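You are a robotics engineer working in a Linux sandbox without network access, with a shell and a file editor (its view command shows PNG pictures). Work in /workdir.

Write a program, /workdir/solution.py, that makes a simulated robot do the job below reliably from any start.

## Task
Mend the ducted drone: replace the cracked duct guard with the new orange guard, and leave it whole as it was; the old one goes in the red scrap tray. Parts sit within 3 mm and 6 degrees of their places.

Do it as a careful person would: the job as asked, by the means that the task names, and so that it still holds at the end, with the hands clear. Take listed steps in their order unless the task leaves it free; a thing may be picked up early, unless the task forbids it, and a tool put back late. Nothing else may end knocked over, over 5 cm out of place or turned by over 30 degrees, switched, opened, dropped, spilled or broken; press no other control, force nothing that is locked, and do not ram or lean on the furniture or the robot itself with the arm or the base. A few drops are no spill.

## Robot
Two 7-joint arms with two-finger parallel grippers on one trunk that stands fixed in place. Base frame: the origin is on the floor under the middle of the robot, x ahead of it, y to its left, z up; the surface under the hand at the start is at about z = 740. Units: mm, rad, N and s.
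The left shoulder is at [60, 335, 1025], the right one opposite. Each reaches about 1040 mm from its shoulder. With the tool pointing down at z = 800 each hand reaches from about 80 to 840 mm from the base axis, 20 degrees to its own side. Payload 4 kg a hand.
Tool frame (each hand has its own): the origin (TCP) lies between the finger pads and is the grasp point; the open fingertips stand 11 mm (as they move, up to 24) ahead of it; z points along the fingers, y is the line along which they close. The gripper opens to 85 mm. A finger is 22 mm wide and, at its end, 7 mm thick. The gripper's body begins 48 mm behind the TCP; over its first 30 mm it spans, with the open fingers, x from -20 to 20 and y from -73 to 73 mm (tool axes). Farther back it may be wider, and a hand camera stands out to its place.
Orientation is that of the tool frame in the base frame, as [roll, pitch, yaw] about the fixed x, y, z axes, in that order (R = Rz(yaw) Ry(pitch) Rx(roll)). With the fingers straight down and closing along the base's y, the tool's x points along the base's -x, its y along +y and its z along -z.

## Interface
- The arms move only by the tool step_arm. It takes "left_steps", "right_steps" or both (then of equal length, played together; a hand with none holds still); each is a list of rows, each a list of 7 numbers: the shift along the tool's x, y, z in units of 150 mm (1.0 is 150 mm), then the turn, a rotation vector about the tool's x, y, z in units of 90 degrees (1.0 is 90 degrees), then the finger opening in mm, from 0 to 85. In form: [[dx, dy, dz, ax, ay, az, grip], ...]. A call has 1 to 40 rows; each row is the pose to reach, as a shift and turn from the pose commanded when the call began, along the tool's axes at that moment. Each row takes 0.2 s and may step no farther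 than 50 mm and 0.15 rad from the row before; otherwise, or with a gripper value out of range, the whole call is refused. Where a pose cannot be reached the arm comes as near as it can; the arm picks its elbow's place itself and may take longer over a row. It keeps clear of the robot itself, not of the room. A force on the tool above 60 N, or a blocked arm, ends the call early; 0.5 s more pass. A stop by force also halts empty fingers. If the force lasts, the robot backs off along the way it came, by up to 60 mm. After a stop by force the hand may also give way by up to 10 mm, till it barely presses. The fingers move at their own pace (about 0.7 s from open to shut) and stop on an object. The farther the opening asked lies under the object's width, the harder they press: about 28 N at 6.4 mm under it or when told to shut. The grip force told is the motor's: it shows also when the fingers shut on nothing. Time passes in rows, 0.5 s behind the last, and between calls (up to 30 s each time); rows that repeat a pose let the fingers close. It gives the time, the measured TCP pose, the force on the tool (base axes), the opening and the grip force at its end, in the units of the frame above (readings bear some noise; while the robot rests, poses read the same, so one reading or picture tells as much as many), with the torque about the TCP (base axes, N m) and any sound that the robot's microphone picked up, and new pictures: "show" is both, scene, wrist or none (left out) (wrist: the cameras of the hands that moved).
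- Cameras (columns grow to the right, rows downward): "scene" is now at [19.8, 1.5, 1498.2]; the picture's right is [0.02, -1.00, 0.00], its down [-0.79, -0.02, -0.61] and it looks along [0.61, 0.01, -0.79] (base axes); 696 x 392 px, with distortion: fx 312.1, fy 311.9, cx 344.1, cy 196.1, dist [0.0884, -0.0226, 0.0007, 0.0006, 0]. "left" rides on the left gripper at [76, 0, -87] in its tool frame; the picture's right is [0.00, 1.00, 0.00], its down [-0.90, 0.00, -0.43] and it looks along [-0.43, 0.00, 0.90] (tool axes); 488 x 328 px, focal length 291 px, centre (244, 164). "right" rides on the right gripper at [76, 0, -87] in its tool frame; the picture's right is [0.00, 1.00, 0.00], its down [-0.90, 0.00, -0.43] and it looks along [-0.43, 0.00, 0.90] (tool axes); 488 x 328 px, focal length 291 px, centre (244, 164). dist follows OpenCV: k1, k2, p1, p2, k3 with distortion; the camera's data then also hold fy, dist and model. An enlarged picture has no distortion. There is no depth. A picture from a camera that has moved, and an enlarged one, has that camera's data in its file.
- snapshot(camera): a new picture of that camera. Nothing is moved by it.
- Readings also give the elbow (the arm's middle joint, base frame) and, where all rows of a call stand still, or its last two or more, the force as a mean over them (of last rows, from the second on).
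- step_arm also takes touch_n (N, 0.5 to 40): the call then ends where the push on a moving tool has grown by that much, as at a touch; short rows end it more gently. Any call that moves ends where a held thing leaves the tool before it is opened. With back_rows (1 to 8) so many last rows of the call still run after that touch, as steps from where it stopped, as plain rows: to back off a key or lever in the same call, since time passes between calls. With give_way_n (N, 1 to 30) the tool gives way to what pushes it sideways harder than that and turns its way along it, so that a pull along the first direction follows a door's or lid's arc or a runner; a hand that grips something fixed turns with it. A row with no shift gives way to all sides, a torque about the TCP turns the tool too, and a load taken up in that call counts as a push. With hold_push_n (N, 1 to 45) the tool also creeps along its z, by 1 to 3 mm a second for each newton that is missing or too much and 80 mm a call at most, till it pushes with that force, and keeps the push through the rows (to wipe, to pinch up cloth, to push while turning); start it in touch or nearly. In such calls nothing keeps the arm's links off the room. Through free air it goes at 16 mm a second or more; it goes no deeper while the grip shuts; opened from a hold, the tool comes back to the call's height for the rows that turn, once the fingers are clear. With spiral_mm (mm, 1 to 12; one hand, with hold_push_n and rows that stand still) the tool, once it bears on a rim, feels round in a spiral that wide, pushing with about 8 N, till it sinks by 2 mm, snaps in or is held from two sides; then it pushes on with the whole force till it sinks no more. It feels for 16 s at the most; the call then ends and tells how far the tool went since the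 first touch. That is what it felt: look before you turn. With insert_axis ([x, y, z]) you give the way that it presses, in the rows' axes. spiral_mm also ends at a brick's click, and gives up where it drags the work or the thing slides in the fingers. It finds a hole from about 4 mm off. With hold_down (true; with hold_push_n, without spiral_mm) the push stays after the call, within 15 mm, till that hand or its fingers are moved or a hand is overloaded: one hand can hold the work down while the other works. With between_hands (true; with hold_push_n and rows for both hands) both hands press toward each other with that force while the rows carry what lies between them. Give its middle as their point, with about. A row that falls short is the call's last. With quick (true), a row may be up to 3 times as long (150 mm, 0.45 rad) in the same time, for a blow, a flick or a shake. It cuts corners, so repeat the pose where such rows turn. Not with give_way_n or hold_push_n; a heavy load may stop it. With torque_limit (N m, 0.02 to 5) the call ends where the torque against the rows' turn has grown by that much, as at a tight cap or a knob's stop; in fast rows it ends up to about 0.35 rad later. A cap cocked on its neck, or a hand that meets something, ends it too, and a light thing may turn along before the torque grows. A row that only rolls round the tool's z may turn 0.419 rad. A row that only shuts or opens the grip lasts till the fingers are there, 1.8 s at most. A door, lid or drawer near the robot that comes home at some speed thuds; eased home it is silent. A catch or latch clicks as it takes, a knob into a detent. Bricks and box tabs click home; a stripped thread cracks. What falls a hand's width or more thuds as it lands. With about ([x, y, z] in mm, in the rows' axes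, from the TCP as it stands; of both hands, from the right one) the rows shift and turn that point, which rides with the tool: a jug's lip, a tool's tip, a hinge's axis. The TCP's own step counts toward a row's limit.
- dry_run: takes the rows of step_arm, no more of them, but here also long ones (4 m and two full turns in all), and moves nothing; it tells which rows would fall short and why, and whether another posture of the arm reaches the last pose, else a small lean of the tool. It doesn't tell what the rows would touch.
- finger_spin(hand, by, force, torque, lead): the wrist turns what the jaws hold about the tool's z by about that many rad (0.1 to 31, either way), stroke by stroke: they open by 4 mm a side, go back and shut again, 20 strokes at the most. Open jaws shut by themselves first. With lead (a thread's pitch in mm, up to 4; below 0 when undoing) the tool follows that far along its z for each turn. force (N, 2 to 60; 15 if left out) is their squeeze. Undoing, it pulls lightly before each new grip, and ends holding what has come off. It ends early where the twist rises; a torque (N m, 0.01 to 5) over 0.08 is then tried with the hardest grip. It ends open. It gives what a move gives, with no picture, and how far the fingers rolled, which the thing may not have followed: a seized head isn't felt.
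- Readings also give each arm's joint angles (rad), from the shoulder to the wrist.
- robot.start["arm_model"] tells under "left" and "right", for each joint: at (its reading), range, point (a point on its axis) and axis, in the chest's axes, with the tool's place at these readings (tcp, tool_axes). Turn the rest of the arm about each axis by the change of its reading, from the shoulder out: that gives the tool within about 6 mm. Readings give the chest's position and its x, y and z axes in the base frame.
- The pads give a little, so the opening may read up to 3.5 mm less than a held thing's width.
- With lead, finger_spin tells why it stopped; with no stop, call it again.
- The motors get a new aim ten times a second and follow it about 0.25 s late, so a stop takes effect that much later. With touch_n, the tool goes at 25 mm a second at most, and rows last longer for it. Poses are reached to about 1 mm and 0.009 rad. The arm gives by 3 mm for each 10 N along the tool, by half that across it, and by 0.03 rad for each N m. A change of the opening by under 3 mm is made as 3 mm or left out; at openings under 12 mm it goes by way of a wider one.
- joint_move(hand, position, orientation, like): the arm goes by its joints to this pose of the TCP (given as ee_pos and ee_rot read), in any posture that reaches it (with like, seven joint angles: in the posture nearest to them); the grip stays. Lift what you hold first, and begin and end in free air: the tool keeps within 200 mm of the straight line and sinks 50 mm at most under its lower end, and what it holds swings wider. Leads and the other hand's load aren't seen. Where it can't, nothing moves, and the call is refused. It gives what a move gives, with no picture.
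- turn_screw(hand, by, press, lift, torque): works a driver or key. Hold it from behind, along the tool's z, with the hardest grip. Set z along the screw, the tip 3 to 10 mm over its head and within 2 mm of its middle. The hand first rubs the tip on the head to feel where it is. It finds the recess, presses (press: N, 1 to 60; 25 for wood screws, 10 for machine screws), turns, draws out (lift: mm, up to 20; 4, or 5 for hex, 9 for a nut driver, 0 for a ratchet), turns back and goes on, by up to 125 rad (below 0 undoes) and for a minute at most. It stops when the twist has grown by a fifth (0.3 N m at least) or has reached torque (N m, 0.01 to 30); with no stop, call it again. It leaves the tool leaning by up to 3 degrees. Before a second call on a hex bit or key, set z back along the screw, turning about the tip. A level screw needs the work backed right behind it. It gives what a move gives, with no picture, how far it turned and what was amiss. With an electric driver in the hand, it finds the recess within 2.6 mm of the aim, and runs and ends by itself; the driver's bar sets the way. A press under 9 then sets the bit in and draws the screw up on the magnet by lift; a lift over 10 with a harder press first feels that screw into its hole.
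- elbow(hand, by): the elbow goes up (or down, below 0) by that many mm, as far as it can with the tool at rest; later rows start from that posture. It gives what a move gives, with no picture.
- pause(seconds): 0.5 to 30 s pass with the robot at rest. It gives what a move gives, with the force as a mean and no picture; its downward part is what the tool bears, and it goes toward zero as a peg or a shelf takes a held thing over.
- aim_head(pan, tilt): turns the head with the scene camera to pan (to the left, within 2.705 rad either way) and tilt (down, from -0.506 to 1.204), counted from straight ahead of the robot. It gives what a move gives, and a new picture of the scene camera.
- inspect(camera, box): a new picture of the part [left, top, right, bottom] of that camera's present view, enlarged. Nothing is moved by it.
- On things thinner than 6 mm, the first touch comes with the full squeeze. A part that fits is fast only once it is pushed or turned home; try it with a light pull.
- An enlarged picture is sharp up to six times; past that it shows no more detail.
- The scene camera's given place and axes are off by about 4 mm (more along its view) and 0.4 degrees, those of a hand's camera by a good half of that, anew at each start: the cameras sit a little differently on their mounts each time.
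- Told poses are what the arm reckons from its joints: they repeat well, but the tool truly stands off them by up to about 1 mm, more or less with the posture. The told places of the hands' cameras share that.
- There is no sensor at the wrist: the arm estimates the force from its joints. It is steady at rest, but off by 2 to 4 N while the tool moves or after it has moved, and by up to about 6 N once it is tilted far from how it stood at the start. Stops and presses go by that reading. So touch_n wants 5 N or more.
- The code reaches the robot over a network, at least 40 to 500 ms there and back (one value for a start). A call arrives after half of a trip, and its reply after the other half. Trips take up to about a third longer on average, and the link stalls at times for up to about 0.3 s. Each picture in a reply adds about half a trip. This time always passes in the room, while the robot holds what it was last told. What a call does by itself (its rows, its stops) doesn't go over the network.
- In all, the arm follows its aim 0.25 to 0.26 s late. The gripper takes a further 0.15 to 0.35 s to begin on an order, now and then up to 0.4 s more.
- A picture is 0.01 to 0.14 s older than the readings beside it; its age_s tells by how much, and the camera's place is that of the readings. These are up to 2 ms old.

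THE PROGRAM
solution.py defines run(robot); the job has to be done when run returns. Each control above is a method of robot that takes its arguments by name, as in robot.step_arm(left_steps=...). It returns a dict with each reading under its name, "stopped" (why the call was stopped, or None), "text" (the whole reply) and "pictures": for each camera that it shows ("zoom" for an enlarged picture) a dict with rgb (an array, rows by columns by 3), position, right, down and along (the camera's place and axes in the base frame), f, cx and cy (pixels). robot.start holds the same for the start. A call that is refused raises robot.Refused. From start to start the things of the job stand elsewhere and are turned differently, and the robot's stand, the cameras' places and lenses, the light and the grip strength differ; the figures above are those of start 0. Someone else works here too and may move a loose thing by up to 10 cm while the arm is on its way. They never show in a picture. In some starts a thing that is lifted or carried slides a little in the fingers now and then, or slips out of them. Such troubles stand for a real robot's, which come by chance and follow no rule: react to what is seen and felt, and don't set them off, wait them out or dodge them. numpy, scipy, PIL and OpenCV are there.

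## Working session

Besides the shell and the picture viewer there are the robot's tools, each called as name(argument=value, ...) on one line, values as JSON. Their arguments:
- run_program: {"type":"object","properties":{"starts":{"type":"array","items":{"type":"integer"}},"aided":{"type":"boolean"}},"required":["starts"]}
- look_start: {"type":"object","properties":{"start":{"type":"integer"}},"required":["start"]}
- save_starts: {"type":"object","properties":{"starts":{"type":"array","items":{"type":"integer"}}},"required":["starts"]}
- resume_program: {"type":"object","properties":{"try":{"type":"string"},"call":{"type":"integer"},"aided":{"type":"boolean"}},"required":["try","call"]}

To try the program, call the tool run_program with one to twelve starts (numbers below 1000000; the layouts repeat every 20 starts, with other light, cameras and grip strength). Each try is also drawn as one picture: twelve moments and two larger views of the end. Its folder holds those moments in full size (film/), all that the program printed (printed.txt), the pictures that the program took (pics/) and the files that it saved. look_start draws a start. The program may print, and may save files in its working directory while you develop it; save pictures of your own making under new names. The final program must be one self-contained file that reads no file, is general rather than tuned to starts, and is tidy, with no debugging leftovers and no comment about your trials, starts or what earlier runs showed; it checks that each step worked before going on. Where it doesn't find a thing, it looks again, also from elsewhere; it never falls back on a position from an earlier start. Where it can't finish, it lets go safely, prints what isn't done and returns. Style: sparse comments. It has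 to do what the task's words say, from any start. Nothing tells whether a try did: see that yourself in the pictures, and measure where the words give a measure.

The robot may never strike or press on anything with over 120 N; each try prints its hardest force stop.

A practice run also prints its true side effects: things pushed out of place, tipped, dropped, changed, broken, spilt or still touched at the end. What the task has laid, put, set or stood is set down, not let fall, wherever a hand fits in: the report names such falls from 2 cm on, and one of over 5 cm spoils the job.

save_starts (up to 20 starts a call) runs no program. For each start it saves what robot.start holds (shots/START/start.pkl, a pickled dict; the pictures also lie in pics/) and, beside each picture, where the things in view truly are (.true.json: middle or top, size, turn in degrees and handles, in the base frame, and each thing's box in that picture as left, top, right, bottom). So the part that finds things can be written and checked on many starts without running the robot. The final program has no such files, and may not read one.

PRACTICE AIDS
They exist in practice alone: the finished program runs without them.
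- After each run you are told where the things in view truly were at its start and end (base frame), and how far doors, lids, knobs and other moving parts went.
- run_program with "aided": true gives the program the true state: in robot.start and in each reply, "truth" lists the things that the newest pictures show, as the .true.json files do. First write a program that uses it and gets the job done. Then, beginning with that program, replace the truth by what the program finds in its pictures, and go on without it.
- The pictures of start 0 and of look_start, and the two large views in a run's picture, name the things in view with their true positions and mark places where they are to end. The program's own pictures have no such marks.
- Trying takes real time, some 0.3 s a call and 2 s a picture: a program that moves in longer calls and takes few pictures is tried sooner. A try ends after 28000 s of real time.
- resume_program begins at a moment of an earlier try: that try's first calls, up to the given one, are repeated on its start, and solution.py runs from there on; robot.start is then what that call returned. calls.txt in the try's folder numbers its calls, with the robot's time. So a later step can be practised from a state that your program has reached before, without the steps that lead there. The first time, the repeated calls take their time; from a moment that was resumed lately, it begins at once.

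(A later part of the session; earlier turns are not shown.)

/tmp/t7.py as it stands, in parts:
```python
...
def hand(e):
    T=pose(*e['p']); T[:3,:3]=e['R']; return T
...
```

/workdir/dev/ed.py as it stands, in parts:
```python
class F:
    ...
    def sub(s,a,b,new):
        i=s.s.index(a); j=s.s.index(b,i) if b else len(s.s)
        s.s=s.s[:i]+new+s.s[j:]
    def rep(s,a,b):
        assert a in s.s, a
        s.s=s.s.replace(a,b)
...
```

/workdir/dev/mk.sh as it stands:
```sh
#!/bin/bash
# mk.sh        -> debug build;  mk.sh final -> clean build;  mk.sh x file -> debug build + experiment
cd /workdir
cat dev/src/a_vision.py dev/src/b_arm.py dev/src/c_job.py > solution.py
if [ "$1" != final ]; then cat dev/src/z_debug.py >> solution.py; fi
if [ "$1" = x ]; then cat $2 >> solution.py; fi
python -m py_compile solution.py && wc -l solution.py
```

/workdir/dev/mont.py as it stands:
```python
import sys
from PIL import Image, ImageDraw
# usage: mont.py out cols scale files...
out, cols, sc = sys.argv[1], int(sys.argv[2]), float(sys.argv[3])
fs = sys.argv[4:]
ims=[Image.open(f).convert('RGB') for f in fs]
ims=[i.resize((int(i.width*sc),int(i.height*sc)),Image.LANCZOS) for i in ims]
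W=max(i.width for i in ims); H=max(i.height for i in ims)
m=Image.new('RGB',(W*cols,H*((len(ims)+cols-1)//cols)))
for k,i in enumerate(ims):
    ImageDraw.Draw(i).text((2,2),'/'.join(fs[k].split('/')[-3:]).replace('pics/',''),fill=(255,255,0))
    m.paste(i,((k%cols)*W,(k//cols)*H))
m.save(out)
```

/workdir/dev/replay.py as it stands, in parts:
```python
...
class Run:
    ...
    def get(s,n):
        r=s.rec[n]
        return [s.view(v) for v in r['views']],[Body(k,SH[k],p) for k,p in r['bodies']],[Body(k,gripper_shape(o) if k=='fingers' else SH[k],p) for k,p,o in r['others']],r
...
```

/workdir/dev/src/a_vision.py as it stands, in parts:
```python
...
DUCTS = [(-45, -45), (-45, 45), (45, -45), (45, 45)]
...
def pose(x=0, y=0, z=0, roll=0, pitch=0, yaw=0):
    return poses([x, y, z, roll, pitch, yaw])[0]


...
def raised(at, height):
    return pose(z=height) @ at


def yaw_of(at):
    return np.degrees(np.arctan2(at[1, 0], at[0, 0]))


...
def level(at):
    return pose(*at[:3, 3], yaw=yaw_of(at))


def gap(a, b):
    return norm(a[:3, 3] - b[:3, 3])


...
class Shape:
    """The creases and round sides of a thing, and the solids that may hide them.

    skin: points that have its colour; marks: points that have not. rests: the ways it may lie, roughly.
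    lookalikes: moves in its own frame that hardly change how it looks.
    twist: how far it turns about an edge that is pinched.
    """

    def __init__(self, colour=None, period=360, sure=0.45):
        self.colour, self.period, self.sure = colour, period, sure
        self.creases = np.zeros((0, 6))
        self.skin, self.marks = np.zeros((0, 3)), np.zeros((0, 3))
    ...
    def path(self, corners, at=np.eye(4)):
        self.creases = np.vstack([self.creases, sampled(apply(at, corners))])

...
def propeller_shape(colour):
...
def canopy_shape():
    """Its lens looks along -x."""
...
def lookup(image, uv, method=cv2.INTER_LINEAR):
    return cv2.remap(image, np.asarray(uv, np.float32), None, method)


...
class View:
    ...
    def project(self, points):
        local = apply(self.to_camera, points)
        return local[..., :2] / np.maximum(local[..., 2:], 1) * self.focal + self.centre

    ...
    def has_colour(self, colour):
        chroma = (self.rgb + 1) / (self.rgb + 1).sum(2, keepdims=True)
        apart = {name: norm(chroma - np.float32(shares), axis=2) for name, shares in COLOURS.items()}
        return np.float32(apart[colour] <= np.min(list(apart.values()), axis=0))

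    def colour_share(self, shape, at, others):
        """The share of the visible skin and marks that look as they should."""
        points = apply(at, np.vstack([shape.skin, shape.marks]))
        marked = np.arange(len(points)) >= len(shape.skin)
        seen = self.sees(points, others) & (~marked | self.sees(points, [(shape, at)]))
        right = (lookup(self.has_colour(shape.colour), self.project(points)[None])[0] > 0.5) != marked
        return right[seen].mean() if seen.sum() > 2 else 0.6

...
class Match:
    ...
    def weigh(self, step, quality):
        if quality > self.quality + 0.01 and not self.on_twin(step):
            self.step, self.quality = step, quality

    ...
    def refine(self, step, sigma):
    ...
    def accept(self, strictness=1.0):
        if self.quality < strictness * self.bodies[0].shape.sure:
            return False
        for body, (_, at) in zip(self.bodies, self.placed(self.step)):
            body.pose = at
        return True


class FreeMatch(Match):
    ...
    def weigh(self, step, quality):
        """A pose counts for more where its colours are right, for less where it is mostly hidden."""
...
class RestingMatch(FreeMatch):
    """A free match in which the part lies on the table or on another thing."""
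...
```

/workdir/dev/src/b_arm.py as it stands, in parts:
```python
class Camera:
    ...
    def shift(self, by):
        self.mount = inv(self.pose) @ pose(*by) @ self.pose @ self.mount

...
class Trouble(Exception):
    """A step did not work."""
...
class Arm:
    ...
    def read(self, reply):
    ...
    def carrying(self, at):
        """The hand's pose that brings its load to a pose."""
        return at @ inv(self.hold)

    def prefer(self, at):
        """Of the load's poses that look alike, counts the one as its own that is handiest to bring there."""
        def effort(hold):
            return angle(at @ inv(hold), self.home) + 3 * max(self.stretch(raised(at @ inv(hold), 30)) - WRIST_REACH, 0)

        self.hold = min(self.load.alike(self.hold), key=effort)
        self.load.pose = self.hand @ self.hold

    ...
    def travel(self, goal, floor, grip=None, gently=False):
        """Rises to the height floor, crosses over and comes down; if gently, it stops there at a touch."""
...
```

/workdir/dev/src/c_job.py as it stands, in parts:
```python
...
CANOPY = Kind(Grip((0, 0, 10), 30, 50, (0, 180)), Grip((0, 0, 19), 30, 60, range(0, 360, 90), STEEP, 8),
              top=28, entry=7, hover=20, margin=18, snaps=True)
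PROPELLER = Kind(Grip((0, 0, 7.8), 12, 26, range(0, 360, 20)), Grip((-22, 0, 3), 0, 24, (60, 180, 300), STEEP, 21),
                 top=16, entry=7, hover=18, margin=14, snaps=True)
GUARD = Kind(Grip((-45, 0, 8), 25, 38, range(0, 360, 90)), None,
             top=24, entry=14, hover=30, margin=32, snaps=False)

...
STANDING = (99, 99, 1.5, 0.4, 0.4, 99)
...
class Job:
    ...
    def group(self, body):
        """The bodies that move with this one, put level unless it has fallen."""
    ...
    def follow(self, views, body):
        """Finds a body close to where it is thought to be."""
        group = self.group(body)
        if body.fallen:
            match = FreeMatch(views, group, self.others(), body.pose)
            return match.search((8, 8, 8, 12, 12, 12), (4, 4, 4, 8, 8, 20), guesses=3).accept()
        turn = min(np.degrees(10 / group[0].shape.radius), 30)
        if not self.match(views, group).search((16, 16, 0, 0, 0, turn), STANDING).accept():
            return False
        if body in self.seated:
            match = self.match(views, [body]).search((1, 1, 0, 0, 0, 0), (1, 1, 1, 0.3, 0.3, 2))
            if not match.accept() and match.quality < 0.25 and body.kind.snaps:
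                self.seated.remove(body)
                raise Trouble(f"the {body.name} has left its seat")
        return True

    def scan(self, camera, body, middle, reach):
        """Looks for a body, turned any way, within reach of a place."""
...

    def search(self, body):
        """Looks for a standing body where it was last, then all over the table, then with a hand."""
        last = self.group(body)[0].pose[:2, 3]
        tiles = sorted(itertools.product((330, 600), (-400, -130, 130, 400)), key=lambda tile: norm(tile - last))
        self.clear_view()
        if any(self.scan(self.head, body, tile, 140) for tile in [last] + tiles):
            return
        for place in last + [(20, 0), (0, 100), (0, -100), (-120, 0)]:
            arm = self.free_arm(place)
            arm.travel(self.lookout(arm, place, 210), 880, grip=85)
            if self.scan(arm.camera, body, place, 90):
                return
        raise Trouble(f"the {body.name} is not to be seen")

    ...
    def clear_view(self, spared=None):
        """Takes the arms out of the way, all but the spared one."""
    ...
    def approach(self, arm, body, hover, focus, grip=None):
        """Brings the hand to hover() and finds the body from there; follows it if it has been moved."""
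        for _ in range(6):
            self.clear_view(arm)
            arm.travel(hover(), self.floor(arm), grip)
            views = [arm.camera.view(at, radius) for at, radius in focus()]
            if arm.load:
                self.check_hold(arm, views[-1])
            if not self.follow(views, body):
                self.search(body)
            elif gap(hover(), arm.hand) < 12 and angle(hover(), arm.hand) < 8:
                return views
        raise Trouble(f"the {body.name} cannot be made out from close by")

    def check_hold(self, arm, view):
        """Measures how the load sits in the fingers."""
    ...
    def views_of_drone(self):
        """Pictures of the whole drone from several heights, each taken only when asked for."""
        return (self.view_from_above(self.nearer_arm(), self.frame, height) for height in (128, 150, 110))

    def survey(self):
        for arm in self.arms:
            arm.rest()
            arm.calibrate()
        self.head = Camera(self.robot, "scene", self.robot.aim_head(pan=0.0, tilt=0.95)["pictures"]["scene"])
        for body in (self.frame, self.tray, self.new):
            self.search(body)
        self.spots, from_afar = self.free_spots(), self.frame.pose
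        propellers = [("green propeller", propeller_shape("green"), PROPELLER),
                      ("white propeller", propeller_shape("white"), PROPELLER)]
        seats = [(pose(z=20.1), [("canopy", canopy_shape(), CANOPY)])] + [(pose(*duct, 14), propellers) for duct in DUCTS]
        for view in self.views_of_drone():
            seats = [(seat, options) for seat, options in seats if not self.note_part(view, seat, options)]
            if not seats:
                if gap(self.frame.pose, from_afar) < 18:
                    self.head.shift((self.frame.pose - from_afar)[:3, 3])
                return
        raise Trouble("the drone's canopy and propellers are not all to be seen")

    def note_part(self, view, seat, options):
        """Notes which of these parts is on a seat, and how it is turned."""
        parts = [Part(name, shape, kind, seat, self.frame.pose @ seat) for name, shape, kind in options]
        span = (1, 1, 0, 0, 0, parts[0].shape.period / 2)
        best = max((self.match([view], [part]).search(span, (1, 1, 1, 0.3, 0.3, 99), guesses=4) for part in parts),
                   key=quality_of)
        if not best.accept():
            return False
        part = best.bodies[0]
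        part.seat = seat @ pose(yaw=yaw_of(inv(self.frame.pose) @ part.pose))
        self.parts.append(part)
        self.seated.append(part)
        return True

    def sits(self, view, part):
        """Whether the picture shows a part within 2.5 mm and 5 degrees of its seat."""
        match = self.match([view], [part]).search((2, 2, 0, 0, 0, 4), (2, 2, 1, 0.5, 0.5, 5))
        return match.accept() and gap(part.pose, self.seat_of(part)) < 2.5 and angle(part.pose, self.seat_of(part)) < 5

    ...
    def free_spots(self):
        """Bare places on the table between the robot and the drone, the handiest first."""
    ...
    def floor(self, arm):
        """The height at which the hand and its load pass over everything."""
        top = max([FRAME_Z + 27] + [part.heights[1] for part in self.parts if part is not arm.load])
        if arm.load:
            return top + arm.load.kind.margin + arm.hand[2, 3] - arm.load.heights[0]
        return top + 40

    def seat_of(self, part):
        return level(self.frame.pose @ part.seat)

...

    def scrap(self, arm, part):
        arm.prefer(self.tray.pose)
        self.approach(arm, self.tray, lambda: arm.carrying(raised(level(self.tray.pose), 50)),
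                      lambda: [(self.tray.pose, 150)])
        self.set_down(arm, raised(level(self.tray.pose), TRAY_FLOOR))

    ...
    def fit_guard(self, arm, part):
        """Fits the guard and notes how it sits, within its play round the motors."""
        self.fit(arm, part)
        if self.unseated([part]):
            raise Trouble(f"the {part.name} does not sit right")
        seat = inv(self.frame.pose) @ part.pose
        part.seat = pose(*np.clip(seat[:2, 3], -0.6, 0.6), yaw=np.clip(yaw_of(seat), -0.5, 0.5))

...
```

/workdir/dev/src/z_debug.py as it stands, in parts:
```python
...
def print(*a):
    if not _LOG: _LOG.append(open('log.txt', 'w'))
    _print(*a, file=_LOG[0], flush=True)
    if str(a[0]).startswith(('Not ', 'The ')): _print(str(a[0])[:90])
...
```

```bash
cd /workdir && for s in 66 69 72 74; do echo "-- $s"; grep -E "^== (pick|park|fit|unseated|view_from)|canopy\+" runs/029_start$s/log.txt | grep -B1 "canopy+" | grep -v "^--" | cut -c1-190; done; diff <(sed -n '/^def canopy_shape/,/return shape/p' dev/src_v5/a_vision.py) <(sed -n '/^def canopy_shape/,/return shape/p' dev/src/a_vision.py)
```

```text
-- 66
== view_from_above left drone 
   m10 @16 canopy+0 q=0.81 [569.63, 40.17, 802.55, -0.25, 0.52] step=[-0.86, -0.05, 2.46, 0.31, -0.07, -0.3] TRUE [570.0, 40.0] z=801.0 yaw=-90.0 tilt=0 (1.9s)
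== pick left canopy
   m20 @18 canopy+0 q=0.73 [569.85, 40.17, 802.18, 0.13, 0.49] step=[-0.62, 0.0, 1.52, 0.16, -0.11, 0.37] TRUE [570.0, 40.0] z=801.0 yaw=-90.0 tilt=0 (0.6s)
== park left canopy
   m21 @26 canopy+0 q=0.78 [396.36, 53.22, 763.32, -0.1, 0.48] step=[-0.78, 0.46, 1.45, 0.54, -0.47, -0.28] TRUE [396.0, 53.0] z=764.0 yaw=-90.0 tilt=1 (0.2s)
   m22 @31 canopy+0 q=0.79 [395.73, 53.58, 739.4, -0.97, 0.72] step=[0.04, 0.44, -0.43, -0.18, -0.7, -0.52] TRUE [395.0, 54.0] z=740.0 yaw=-91.0 tilt=0 (0.7s)
== pick left canopy
   m75 @234 canopy+0 q=0.77 [395.66, 53.64, 739.27, -0.98, 0.77] step=[-0.07, 0.06, -0.13, -0.11, -0.77, -0.01] TRUE [395.0, 54.0] z=740.0 yaw=-91.0 tilt=0 (0.2s)
== fit left canopy
   m76 @243 canopy+0 q=0.77 [570.42, 39.15, 819.41, 0.16, 1.01] step=[-0.59, -0.76, 0.86, -0.12, 0.94, -0.24] TRUE [570.0, 39.0] z=821.0 yaw=-90.0 tilt=1 (0.1s)
   m78 @250 canopy+0 q=0.82 [570.68, 40.23, 803.61, -0.21, 0.99] step=[0.65, 0.46, -1.29, -0.49, -0.57, 0.38] TRUE [570.0, 40.0] z=804.0 yaw=-90.0 tilt=0 (0.2s)
== view_from_above left drone 
   m88 @262 canopy+0 q=0.73 [570.52, 40.12, 801.46, -0.06, 0.57] step=[-0.57, 0.04, 1.2, 0.31, -0.1, 0.12] TRUE [571.0, 40.0] z=801.0 yaw=-90.0 tilt=0 (0.1s)
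-- 69
== view_from_above right drone 
   m10 @16 canopy+0 q=0.83 [567.86, -10.61, 802.87, 0.65, 0.09] step=[-0.97, 0.13, 2.74, -0.01, -0.08, 0.64] TRUE [570.0, -10.0] z=801.0 yaw=-90.0 tilt=0 (1.6s)
== pick right canopy
   m20 @18 canopy+0 q=0.76 [568.35, -10.55, 802.33, 0.08, 0.02] step=[-0.69, 0.0, 1.76, 0.1, -0.02, -0.57] TRUE [570.0, -10.0] z=801.0 yaw=-90.0 tilt=0 (0.6s)
== park right canopy
   m21 @29 canopy+0 q=0.83 [388.9, -15.36, 763.05, 0.27, 0.25] step=[-1.03, -0.38, 1.99, -0.14, -0.38, 0.22] TRUE [389.0, -14.0] z=764.0 yaw=-90.0 tilt=0 (0.7s)
   m22 @34 canopy+0 q=0.79 [388.17, -14.93, 739.26, 0.97, 0.53] step=[-0.23, 0.32, 0.21, -0.36, -0.39, 0.19] TRUE [389.0, -14.0] z=740.0 yaw=-89.0 tilt=0 (0.8s)
== pick right canopy
   m68 @214 canopy+0 q=0.75 [388.19, -14.83, 739.25, 0.86, 0.4] step=[0.02, 0.09, -0.01, 0.05, -0.4, -0.11] TRUE [389.0, -14.0] z=740.0 yaw=-89.0 tilt=0 (0.4s)
== fit right canopy
   m69 @222 canopy+0 q=0.82 [569.45, -11.23, 819.86, 0.26, 0.51] step=[0.04, -0.55, -0.31, -0.5, 0.5, 0.49] TRUE [571.0, -11.0] z=820.0 yaw=-90.0 tilt=0 (0.2s)
   m71 @227 canopy+0 q=0.88 [569.43, -10.28, 802.5, 0.68, 0.37] step=[0.08, 0.16, -0.14, 0.17, -0.18, 0.09] TRUE [570.0, -9.0] z=803.0 yaw=-89.0 tilt=1 (0.2s)
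== view_from_above right drone 
   m81 @236 canopy+0 q=0.77 [568.64, -10.64, 802.92, 0.88, 0.11] step=[-0.91, 0.04, 2.9, 0.02, -0.15, 0.12] TRUE [570.0, -10.0] z=801.0 yaw=-89.0 tilt=0 (0.2s)
== view_from_above right drone 
   m84 @238 canopy+0 q=0.79 [568.19, -10.44, 803.25, 0.78, 0.23] step=[-1.17, 0.11, 3.24, 0.08, -0.0, 0.07] TRUE [570.0, -10.0] z=801.0 yaw=-89.0 tilt=0 (0.2s)
== view_from_above right drone 
   m87 @240 canopy+0 q=0.82 [568.55, -10.52, 803.08, 1.34, 0.08] step=[-0.86, 0.08, 2.61, 0.05, 0.07, 0.59] TRUE [570.0, -10.0] z=801.0 yaw=-89.0 tilt=0 (0.1s)
-- 72
== view_from_above right drone 
   m14 @20 canopy+0 q=0.79 [618.07, -59.97, 802.81, 0.23, 0.1] step=[-1.06, 0.06, 2.47, -0.08, -0.04, 0.24] TRUE [620.0, -60.0] z=801.0 yaw=-90.0 tilt=0 (1.1s)
== pick right canopy
   m24 @22 canopy+0 q=0.77 [618.44, -60.08, 802.12, 0.07, 0.26] step=[-0.54, -0.01, 1.52, -0.06, -0.18, -0.15] TRUE [620.0, -60.0] z=801.0 yaw=-90.0 tilt=0 (0.5s)
== park right canopy
   m25 @31 canopy+0 q=0.82 [432.55, -84.31, 763.51, -0.03, 0.12] step=[-0.8, -0.56, 1.5, -0.15, -0.33, 0.1] TRUE [433.0, -84.0] z=764.0 yaw=-90.0 tilt=0 (0.2s)
   m26 @36 canopy+0 q=0.78 [431.83, -83.27, 739.46, -0.14, 0.66] step=[0.05, 0.04, -0.25, 0.21, -0.63, -0.12] TRUE [433.0, -83.0] z=740.0 yaw=-90.0 tilt=0 (0.4s)
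== pick right canopy
   m72 @224 canopy+0 q=0.77 [432.06, -82.97, 739.65, -0.12, 0.58] step=[0.23, 0.31, 0.19, -0.04, -0.58, 0.03] TRUE [433.0, -83.0] z=740.0 yaw=-90.0 tilt=0 (0.2s)
== fit right canopy
   m73 @238 canopy+0 q=0.85 [433.41, -83.89, 736.63, 178.39, 1.55] step=[1.57, -0.71, -30.38, 1.04, 1.15, 178.39] TRUE [433.0, -83.0] z=740.0 yaw=-90.0 tilt=0 (4.8s)
   m74 @238 canopy+0 q=0.76 [433.88, -83.81, 735.6, -93.32, 5.86] step=[-0.45, -0.11, -1.03, -3.26, 4.23, -2.0] TRUE [433.0, -83.0] z=740.0 yaw=-90.0 tilt=0 (0.5s)
   m75 @238 canopy+0 q=0.79 [433.4, -83.89, 736.66, -0.84, 1.81] step=[0.01, -0.0, 0.04, -0.22, 0.47, 0.76] TRUE [433.0, -83.0] z=740.0 yaw=-90.0 tilt=0 (0.5s)
   m76 @238 canopy+0 q=0.75 [434.09, -83.93, 734.78, 92.39, 5.86] step=[-0.64, -0.02, -1.86, 2.19, 3.76, 4.21] TRUE [433.0, -83.0] z=740.0 yaw=-90.0 tilt=0 (0.5s)
   m77 @242 canopy+0 q=0.89 [432.56, -83.89, 739.57, 179.87, 1.22] step=[0.85, 0.02, 2.94, -1.12, 0.07, 1.5] TRUE [433.0, -83.0] z=740.0 yaw=-90.0 tilt=0 (1.8s)
   m78 @242 canopy+0 q=0.77 [432.54, -83.89, 739.63, -90.22, 1.19] step=[0.01, 0.0, 0.06, -0.03, -0.04, -0.09] TRUE [433.0, -83.0] z=740.0 yaw=-90.0 tilt=0 (0.9s)
   m79 @242 canopy+0 q=0.92 [432.55, -83.89, 739.5, -0.26, 0.97] step=[0.01, 0.0, -0.08, 0.02, -0.25, -0.12] TRUE [433.0, -83.0] z=740.0 yaw=-90.0 tilt=0 (0.8s)
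   m80 @242 canopy+0 q=0.77 [432.55, -83.89, 739.66, 89.83, 1.22] step=[0.01, 0.0, 0.09, 0.05, 0.01, -0.03] TRUE [433.0, -83.0] z=740.0 yaw=-90.0 tilt=0 (0.9s)
== pick_fallen right canopy
   m81 @245 canopy+0 q=0.99 [432.27, -83.91, 739.41, -0.06, 0.92] step=[-0.28, -0.02, -0.08, -0.32, 0.08, 0.2] TRUE [433.0, -83.0] z=740.0 yaw=-90.0 tilt=0 (1.0s)
   m82 @255 canopy+0 q=1.02 [430.54, -1.1, 738.08, -177.24, 1.11] step=[-1.79, 82.74, -28.92, 0.07, 1.11, -177.24] TRUE [430.0, -1.0] z=740.0 yaw=-86.0 tilt=0 (4.3s)
   m83 @255 canopy+0 q=0.98 [430.56, -1.06, 738.08, -87.76, 1.27] step=[-0.03, -0.04, -0.0, -0.07, 0.16, -0.52] TRUE [430.0, -1.0] z=740.0 yaw=-86.0 tilt=0 (0.6s)
   m84 @255 canopy+0 q=0.97 [430.62, -1.05, 737.84, 2.61, 1.45] step=[-0.08, -0.05, -0.24, -0.07, 0.34, -0.15] TRUE [430.0, -1.0] z=740.0 yaw=-86.0 tilt=0 (0.9s)
   m85 @255 canopy+0 q=0.75 [431.09, -0.89, 734.94, 88.56, 4.24] step=[-0.5, -0.19, -3.15, 4.23, -1.58, -4.23] TRUE [430.0, -1.0] z=740.0 yaw=-86.0 tilt=0 (0.5s)
   m86 @259 canopy+0 q=0.91 [429.82, -1.56, 739.19, -176.3, 1.21] step=[0.74, 0.42, 1.11, -0.09, 0.1, 0.94] TRUE [430.0, -1.0] z=740.0 yaw=-86.0 tilt=0 (2.1s)
   m87 @259 canopy+0 q=0.80 [429.83, -1.56, 739.19, -86.44, 1.19] step=[-0.01, 0.0, -0.0, 0.04, -0.02, -0.14] TRUE [430.0, -1.0] z=740.0 yaw=-86.0 tilt=0 (0.9s)
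   m88 @259 canopy+0 q=0.92 [429.81, -1.56, 739.13, 3.63, 0.91] step=[0.01, 0.0, -0.06, 0.04, -0.3, -0.07] TRUE [430.0, -1.0] z=740.0 yaw=-86.0 tilt=0 (1.0s)
   m89 @259 canopy+0 q=0.72 [430.0, -1.52, 738.51, 93.59, 4.51] step=[-0.17, -0.02, -0.69, 0.22, 3.3, -0.09] TRUE [430.0, -1.0] z=740.0 yaw=-86.0 tilt=0 (1.0s)
== pick_fallen right canopy
   m90 @262 canopy+0 q=0.97 [429.7, -1.63, 739.4, 3.64, 0.91] step=[-0.11, -0.07, 0.28, -0.35, 0.07, 0.01] TRUE [430.0, -1.0] z=740.0 yaw=-86.0 tilt=0 (1.0s)
   m91 @269 canopy+0 q=0.84 [429.98, -1.64, 761.0, 3.44, 0.59] step=[-0.57, 0.23, -0.09, -0.54, 0.28, 0.08] TRUE [430.0, -1.0] z=762.0 yaw=-86.0 tilt=0 (0.1s)
== fit right canopy
   m92 @272 canopy+0 q=0.82 [618.82, -60.56, 820.4, 0.15, 0.46] step=[0.55, -0.08, -0.02, -0.29, 0.53, 0.19] TRUE [620.0, -60.0] z=821.0 yaw=-89.0 tilt=1 (0.2s)
   m94 @275 canopy+0 q=0.89 [619.43, -60.16, 803.22, 0.05, 0.23] step=[-0.04, 0.07, -0.41, 0.04, -0.3, 0.1] TRUE [620.0, -60.0] z=803.0 yaw=-89.0 tilt=0 (0.1s)
== view_from_above right drone 
   m104 @287 canopy+0 q=0.76 [618.56, -58.76, 803.29, 0.94, 0.2] step=[-1.01, 0.04, 2.92, 0.03, -0.01, 0.57] TRUE [621.0, -59.0] z=801.0 yaw=-89.0 tilt=0 (0.2s)
== view_from_above right drone 
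   m107 @289 canopy+0 q=0.77 [618.51, -59.86, 803.55, 0.62, 0.32] step=[-1.19, 0.1, 3.15, -0.22, 0.14, 0.33] TRUE [621.0, -59.0] z=801.0 yaw=-89.0 tilt=0 (0.2s)
== view_from_above right drone 
   m110 @291 canopy+0 q=0.77 [619.0, -59.86, 802.96, 0.8, 0.2] step=[-0.73, 0.02, 2.25, -0.07, -0.12, 0.55] TRUE [621.0, -59.0] z=801.0 yaw=-89.0 tilt=0 (0.2s)
-- 74
== view_from_above right drone 
   m14 @20 canopy+0 q=0.83 [569.71, -10.25, 803.22, -0.73, 0.32] step=[-0.62, -0.11, 2.59, 0.02, -0.09, -0.42] TRUE [570.0, -10.0] z=801.0 yaw=-90.0 tilt=0 (2.1s)
== pick right canopy
   m24 @22 canopy+0 q=0.74 [569.83, -9.97, 802.45, -0.26, 0.47] step=[-0.53, -0.02, 1.5, -0.12, -0.14, 0.46] TRUE [570.0, -10.0] z=801.0 yaw=-90.0 tilt=0 (0.6s)
== park right canopy
   m25 @32 canopy+0 q=0.76 [395.35, -25.22, 762.97, -0.46, 0.42] step=[-0.72, -0.2, 2.08, -0.15, -0.25, 0.2] TRUE [395.0, -25.0] z=764.0 yaw=-90.0 tilt=0 (0.4s)
   m26 @37 canopy+0 q=0.76 [395.12, -24.99, 739.82, -0.54, 0.76] step=[-0.08, -0.04, 0.14, 0.07, -0.75, -0.08] TRUE [395.0, -25.0] z=740.0 yaw=-90.0 tilt=0 (0.7s)
== pick right canopy
   m75 @219 canopy+0 q=0.79 [395.02, -24.96, 739.72, -0.4, 0.82] step=[-0.1, 0.03, -0.1, -0.41, -0.71, 0.14] TRUE [395.0, -25.0] z=740.0 yaw=-90.0 tilt=0 (0.6s)
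== fit right canopy
   m76 @226 canopy+0 q=0.83 [570.53, -9.58, 820.72, -1.08, 0.42] step=[-0.02, 0.5, -0.4, -0.31, 0.34, 0.28] TRUE [570.0, -10.0] z=821.0 yaw=-91.0 tilt=0 (0.2s)
   m78 @229 canopy+0 q=0.83 [570.97, -9.67, 803.35, -0.21, 0.22] step=[0.4, -0.47, -0.34, 0.44, -0.3, -0.36] TRUE [571.0, -10.0] z=803.0 yaw=-90.0 tilt=0 (0.2s)
== view_from_above right drone 
   m88 @241 canopy+0 q=0.77 [570.73, -9.55, 802.48, -0.76, 0.52] step=[-0.5, 0.11, 1.7, 0.34, -0.21, -0.16] TRUE [571.0, -10.0] z=801.0 yaw=-90.0 tilt=0 (0.1s)
4,9c4,11
<     shape.lathe([(23, 0), (23, 2.7)])
<     shape.lathe([(6, 15), (6, 20.8)], pose(z=19, pitch=-90))
<     for at, (a, b, length) in ((pose(z=18), (11, 11, 6)),
<                                (pose(z=18, roll=90), (11, 6, 11)),
<                                (pose(z=18, pitch=90), (6, 11, 11))):
<         shape.box((-a, -b, -length - 4), (a, b, length + 4), at)
---
>     shape.lathe([(22.9, 0), (22.9, 2.5)])
>     shape.ring(5.2, 0)
>     shape.rod(12.5, 2.5, 8)
>     shape.lathe([(6, 14.9), (6, 20.3)], pose(z=19, pitch=-90))
>     for at, (a, b, length) in ((pose(z=17.8), (11, 11, 6.2)),
>                                (pose(z=17.8, roll=90), (11, 6.2, 11)),
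>                                (pose(z=17.8, pitch=90), (6.2, 11, 11))):
>         shape.box((-a, -b, -length - 3.9), (a, b, length + 3.9), at)
11c13
<             shape.rod(4, -length, length, at @ pose(x, y))
---
>             shape.rod(3.9, -length, length, at @ pose(x, y))
14,16c16,18
<         shape.paint([(15, 9, 18), (15, -9, 18), (20, 0, 2.7), (14, 14, 0)], side)
<     shape.marks = np.array([(-20.8, 0, 19)] + [(-18, 6 * np.cos(turn), 19 + 6 * np.sin(turn)) for turn in range(6)])
<     shape.rests += [pose(roll=180), pose(roll=108), pose(roll=-108), pose(pitch=108), pose(pitch=-108)]
---
>         shape.paint([(15, 9, 18), (15, -9, 18), (19, 0, 2.5), (12, 12, 0)], side)
>     shape.marks = np.array([(-20.3, 0, 19)] + [(-18, 6 * np.cos(turn), 19 + 6 * np.sin(turn)) for turn in range(6)])
>     shape.rests += [pose(roll=180), pose(roll=108), pose(roll=-108), pose(pitch=108), pose(pitch=-90)]
```

```bash
cd /workdir && python dev/mont.py /tmp/m.png 1 1 runs/029_start72/m077.jpg runs/029_start72/m079.jpg runs/029_start72/m086.jpg runs/029_start72/m088.jpg; cat dev/replay.py; sed -n 1,60p dev/bench.py
```

```text
import pickle,glob,json,os,sys,time
exec(open('/workdir/dev/src/a_vision.py').read())
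SH={'drone':frame_shape(),'scrap tray':TrayShape(),'cracked guard':guard_shape('grey'),'orange guard':guard_shape('orange'),'canopy':canopy_shape(),'green propeller':propeller_shape('green'),'white propeller':propeller_shape('white')}
class Run:
    def __init__(s,name):
        s.d='/workdir/runs/'+name; s.rec={r['n']:r for r in pickle.load(open(s.d+'/rec.pkl','rb'))}
        s.pics=[(f,json.load(open(f))) for f in sorted(glob.glob(s.d+'/pics/*_zoom.json'))]
        calls=[int(l.split()[0]) for l in open(s.d+'/calls.txt') if 'inspect' in l]
    def view(s,v):
        pic,mount=v
        c=[f for f,j in s.pics if np.allclose(j['position'],pic['position'],atol=.06) and abs(j['f']-pic['f'])<.06 and abs(j['cx']-pic['cx'])<.06 and abs(j['cy']-pic['cy'])<.06 and abs(j['age_s']-pic['age_s'])<1e-3]
        return View(dict(pic,rgb=cv2.imread(c[0][:-4]+'png')[:,:,::-1].copy()),mount)
    def get(s,n):
        r=s.rec[n]
        return [s.view(v) for v in r['views']],[Body(k,SH[k],p) for k,p in r['bodies']],[Body(k,gripper_shape(o) if k=='fingers' else SH[k],p) for k,p,o in r['others']],r
def truth(r,name):
    return [(x['centre'],x['foot_top_z'][0],x['yaw'],x['tilt']) for x in r['truth'] if 'centre' in x and name.split()[-1] in x['name'] and name.split()[0] in x['name']]
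def draw(M,text='',k=0):
    v=M.views[k]; im=np.clip(v.rgb,0,255).astype(np.uint8).copy()
    P,D=v.outline(M.placed(M.step),M.others,500)
    for u in v.project(P): cv2.circle(im,tuple(int(round(a*16)) for a in u),10,(255,0,255),-1,cv2.LINE_AA,4)
    cv2.putText(im,text,(4,16),0,.5,(255,255,0),1); return cv2.resize(im,(488,328))[:,:,::-1]
def sheet(ims,out,cols=4):
    ims=ims+[ims[0]*0]*(-len(ims)%cols)
    cv2.imwrite(out,np.vstack([np.hstack(ims[i:i+cols]) for i in range(0,len(ims),cols)]))
"""bench.py tag : any_pose on the recorded peers"""
import sys,multiprocessing as mp
exec(open('/workdir/dev/replay.py').read())
cv2.setNumThreads(1)
class K: pass
def cases():
    out=[]
    for d in sorted(glob.glob('runs/02[5-8]_*/rec.pkl')):
        name=d.split('/')[1]; R=pickle.load(open(d,'rb')); seen=set(); count={}
        for r in R:
            key=(len(r['views']),tuple(r['views'][0][0]['position']))
            if not r['free'] or max(r['span'][:2])<20 or key in seen or r['views'][0][0]['position'][2]>1400: continue
            seen.add(key); nm=r['bodies'][0][0]
            T=[t for t in truth(r,nm) if not any(k==nm and norm(p[:2,3]-t[0][:2])<10 for k,p,o in r['others'])]
            T=[t for t in T if np.abs(r['pivot'][:2,3]-t[0][:2]).max()<r['span'][0]]
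            k2=(len(r['views']),tuple(np.round(np.array(T[0][0])/8)) if T else None); count[k2]=count.get(k2,0)+1
            if count[k2]<=(1 if T else 3) and (not T or T[0][3]>25 or len(out)%4==0): out.append((name,r['n'],T[0] if T else None))
    return out
def one(c):
    name,n,t=c; R=Run(name); v,b,o,r=R.get(n); part=b[0]; part.kind=K(); part.kind.top={'ler':16,'opy':28,'ard':24}[part.name[-3:]]
    t0=time.time(); far=len(v)==1
    M=any_pose(v,part,o,r['pivot'][:3,3],(100,100,42) if far else (22,22,45),16 if far else 8)
    mid=apply(M.found,(0,0,part.kind.top/2))
    if t is None: ok='none'
    elif far: ok='ok' if norm(v[0].project(mid)-v[0].project(np.array(t[0],float)))/v[0].scale(mid)<18 else 'BAD'
    else: ok='ok' if norm(mid-t[0])<14 and abs(tilt_of(M.found)-t[3])<12 else 'BAD'
    return (name,n,'far' if far else 'near',part.name,t and int(t[3]),ok,round(M.quality,2),round(time.time()-t0))
if __name__=='__main__':
    C=cases()
    if len(sys.argv)>2: print(len(C),sum(c[2] is None for c in C)); sys.exit()
    with mp.Pool(2) as p: res=p.map(one,C,1)
    pickle.dump(res,open(f'/tmp/bench_{sys.argv[1]}.pkl','wb'))
    for kind in ('far','near'):
        r=[x for x in res if x[2]==kind]
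        print(kind,'ok',sum(x[5]=='ok' for x in r),'of',sum(x[5]!='none' for x in r),'ok q',sorted(float(x[6]) for x in r if x[5]=='ok')[:8],'none q',sorted(float(x[6]) for x in r if x[5]=='none')[-6:],'time',sum(x[7] for x in r))
        for x in r:
            if x[5]=='BAD': print('   ',*x)
```

View /tmp/m.png

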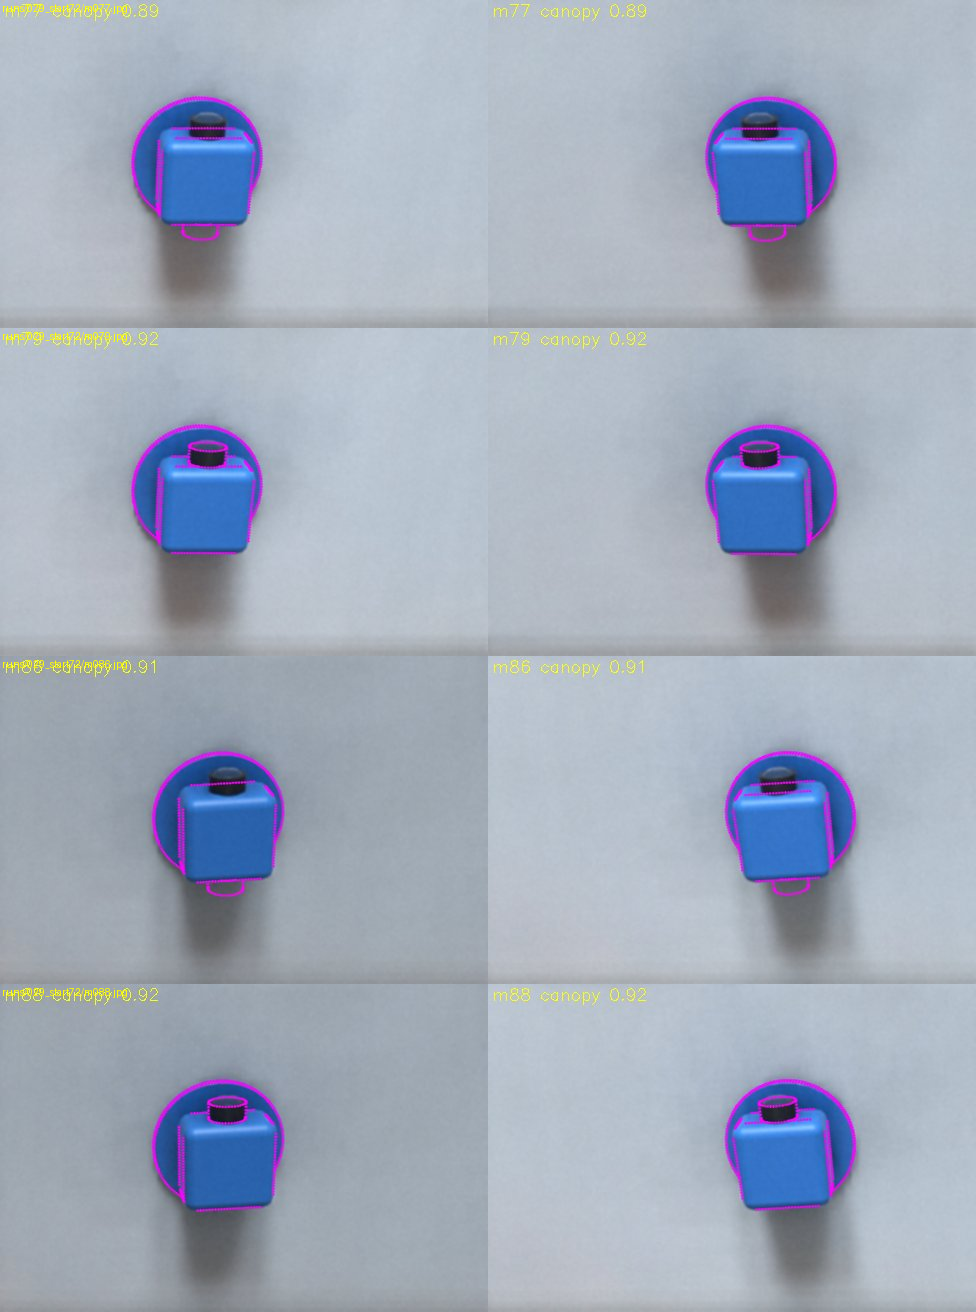

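```bash
cd /workdir && rm -rf dev/src_v7 && cp -r dev/src dev/src_v7 && python - <<'E'
import sys; sys.path.insert(0,'/workdir/dev')
from ed import F
with F('a_vision.py') as f:
    f.rep("skin: points that have its colour; marks: points that have not. rests: the ways it may lie, roughly.","skin: points that have its colour; marks: points that are black. rests: the ways it may lie, roughly.")
    f.rep("""        right = (lookup(self.has_colour(shape.colour), self.project(points)[None])[0] > 0.5) != marked
        return right[seen].mean() if seen.sum() > 2 else 0.6""","""        uv, light = self.project(points)[None], self.rgb.max(2)
        black = lookup(light, uv)[0] < 0.45 * np.percentile(light, 70)
        right = np.where(marked, black, lookup(self.has_colour(shape.colour), uv)[0] > 0.5)
        return right[seen].mean() if seen.sum() > 2 else 0.6""")
with F('c_job.py') as f:
    f.rep("""        if not self.match(views, group).search((16, 16, 0, 0, 0, turn), STANDING).accept():
            return False
        if body in self.seated:
            match = self.match(views, [body]).search((1, 1, 0, 0, 0, 0), (1, 1, 1, 0.3, 0.3, 2))""",
"""        if not any(self.match(views, group).search((reach, reach, 0, 0, 0, turn), STANDING, guesses).accept()
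                   for reach, guesses in ((16, 1), (36, 4))):
            return False
        if body in self.seated:
            match = self.match(views, [body]).search((1, 1, 0, 0, 0, 0), (1, 1, 0.3, 0.3, 0.3, 2))""")
    f.sub("    def search(self, body):","        for place in last + ",'''    def search(self, body, from_afar=True):
        """Looks for a standing body where it was last, then all over the table, then with a hand."""
        last = self.group(body)[0].pose[:2, 3]
        tiles = sorted(itertools.product((330, 600), (-400, -130, 130, 400)), key=lambda tile: norm(tile - last))
        self.clear_view()
        if from_afar and any(self.scan(self.head, body, tile, 140) for tile in [last] + tiles):
            return
''')
    f.rep("""        for _ in range(6):
            self.clear_view(arm)
            arm.travel(hover()""","""        for attempt in range(6):
            self.clear_view(arm)
            arm.travel(hover()""")
    f.rep("""                self.search(body)
            elif gap(hover()""","""                self.search(body, from_afar=attempt % 3 < 2)
            elif gap(hover()""")
    f.sub("        for body in (self.frame, self.tray, self.new):","    def note_part(",'''        self.search(self.frame)
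        from_afar = self.frame.pose
        self.note_parts()
        if gap(self.frame.pose, from_afar) < 32:
            self.head.shift((self.frame.pose - from_afar)[:3, 3])
        self.search(self.tray)
        self.search(self.new)
        self.spots = self.free_spots()

    def note_parts(self):
        propellers = [(f"{colour} propeller", propeller_shape(colour), PROPELLER) for colour in ("green", "white")]
        seats = [(pose(z=20.1), [("canopy", canopy_shape(), CANOPY)])] + [(pose(*duct, 14), propellers) for duct in DUCTS]
        for view in self.views_of_drone():
            seats = [(seat, options) for seat, options in seats if not self.note_part(view, seat, options)]
            if not seats:
                return
        raise Trouble("the drone's canopy and propellers are not all to be seen")

''')
    f.rep("search(span, (1, 1, 1, 0.3, 0.3, 99), guesses=4)","search(span, (1, 1, 0.3, 0.3, 0.3, 99), guesses=4)")
    f.rep("search((2, 2, 0, 0, 0, 4), (2, 2, 1, 0.5, 0.5, 5))","search((2, 2, 0, 0, 0, 4), (2, 2, 0.3, 0.5, 0.5, 5))")
    f.rep("top=24, entry=14, hover=30, margin=32, snaps=False)","top=24, entry=14, hover=30, margin=48, snaps=False)")
    f.rep('''    def scrap(self, arm, part):
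        arm.prefer(self.tray.pose)
''','''    def carry_over(self, arm, part, target):
        """Takes a guard up and over a target; it may slide and droop, so the hold is measured after each leg."""
        arm.prefer(target)
        self.clear_view(arm)
        for leg in (lambda: arm.aim, lambda: arm.carrying(target)):
            arm.travel(raised(leg(), self.floor(arm) - leg()[2, 3]), self.floor(arm))
            self.check_hold(arm, arm.camera.view(part.pose, part.shape.radius + 15))

    def scrap(self, arm, part):
        self.carry_over(arm, part, level(self.tray.pose))
''')
    f.rep('''        """Fits the guard and notes how it sits, within its play round the motors."""
''','''        """Fits the guard and notes how it sits, within its play round the motors."""
        self.carry_over(arm, part, self.seat_of(part))
''')
E
cat > /tmp/t.py <<'E'
exec(open('/workdir/dev/replay.py').read())
R=Run('029_start72')
for n in (73,75,77,79,82,83,84,86,88):
    v,b,o,r=R.get(n)
    M=RestingMatch(v,b,o,r['pivot']); M.weigh(*M.refine(r['step'],np.array([99.]*6)))
    print(n,round(r['q'],2),round(M.quality,2),round(yaw_of(M.found)))
E
python /tmp/t.py; grep -h -A1 "^   m.* drone+1" runs/0{18,21,29}_*/log.txt | grep "canopy+0" | grep " @[12][0-9] " | awk '{print $8}' | tr -d , | sort -n | sed -n '1,3p;$p'
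```

```text
73 0.85 0.78 178
75 0.79 0.82 -1
77 0.89 0.81 180
79 0.92 0.93 0
82 1.02 0.9 -177
83 0.98 0.91 -88
84 0.97 0.99 3
86 0.91 0.82 -176
88 0.92 0.92 4
-0.73
-0.41
-0.36
1.83
```

```bash
cd /workdir && dev/mk.sh && cat dev/brief.py | head -30
```

```text
1571 solution.py
import sys,re
f='runs/%s/log.txt'%sys.argv[1]; a=int(sys.argv[2]) if len(sys.argv)>2 else 0; b=int(sys.argv[3]) if len(sys.argv)>3 else 10**9
out=[]
for l in open(f).read().split('\n'):
    if l.startswith('== recover'):
        t=eval(l[l.index('['):]); t=sorted({(tuple(int(v) for v in c),int(y),int(k)) for c,z,y,k in t}); out.append('rec %s'%[x for x in t if x[2]>0 or x[0][2]!=803])
    elif l.startswith('DROP') or l.startswith('Not') or l.startswith('== turn_up') or l.startswith('== put_aside'): out.append(l[:60])
    elif l.startswith('REFUSED'): out.append('   REF '+l[l.index('}')+1:][:110])
    elif l.startswith('   grip'): out.append(re.sub(r'\.\d+','',l))
    elif l.startswith('Once more') and 'as drop' not in l: out.append('   ! '+l[14:120])
    elif l.startswith('== peer'): out.append('   peer')
s='\n'.join(out[a:b]).replace('\n   peer',' peer'); print(s)
```

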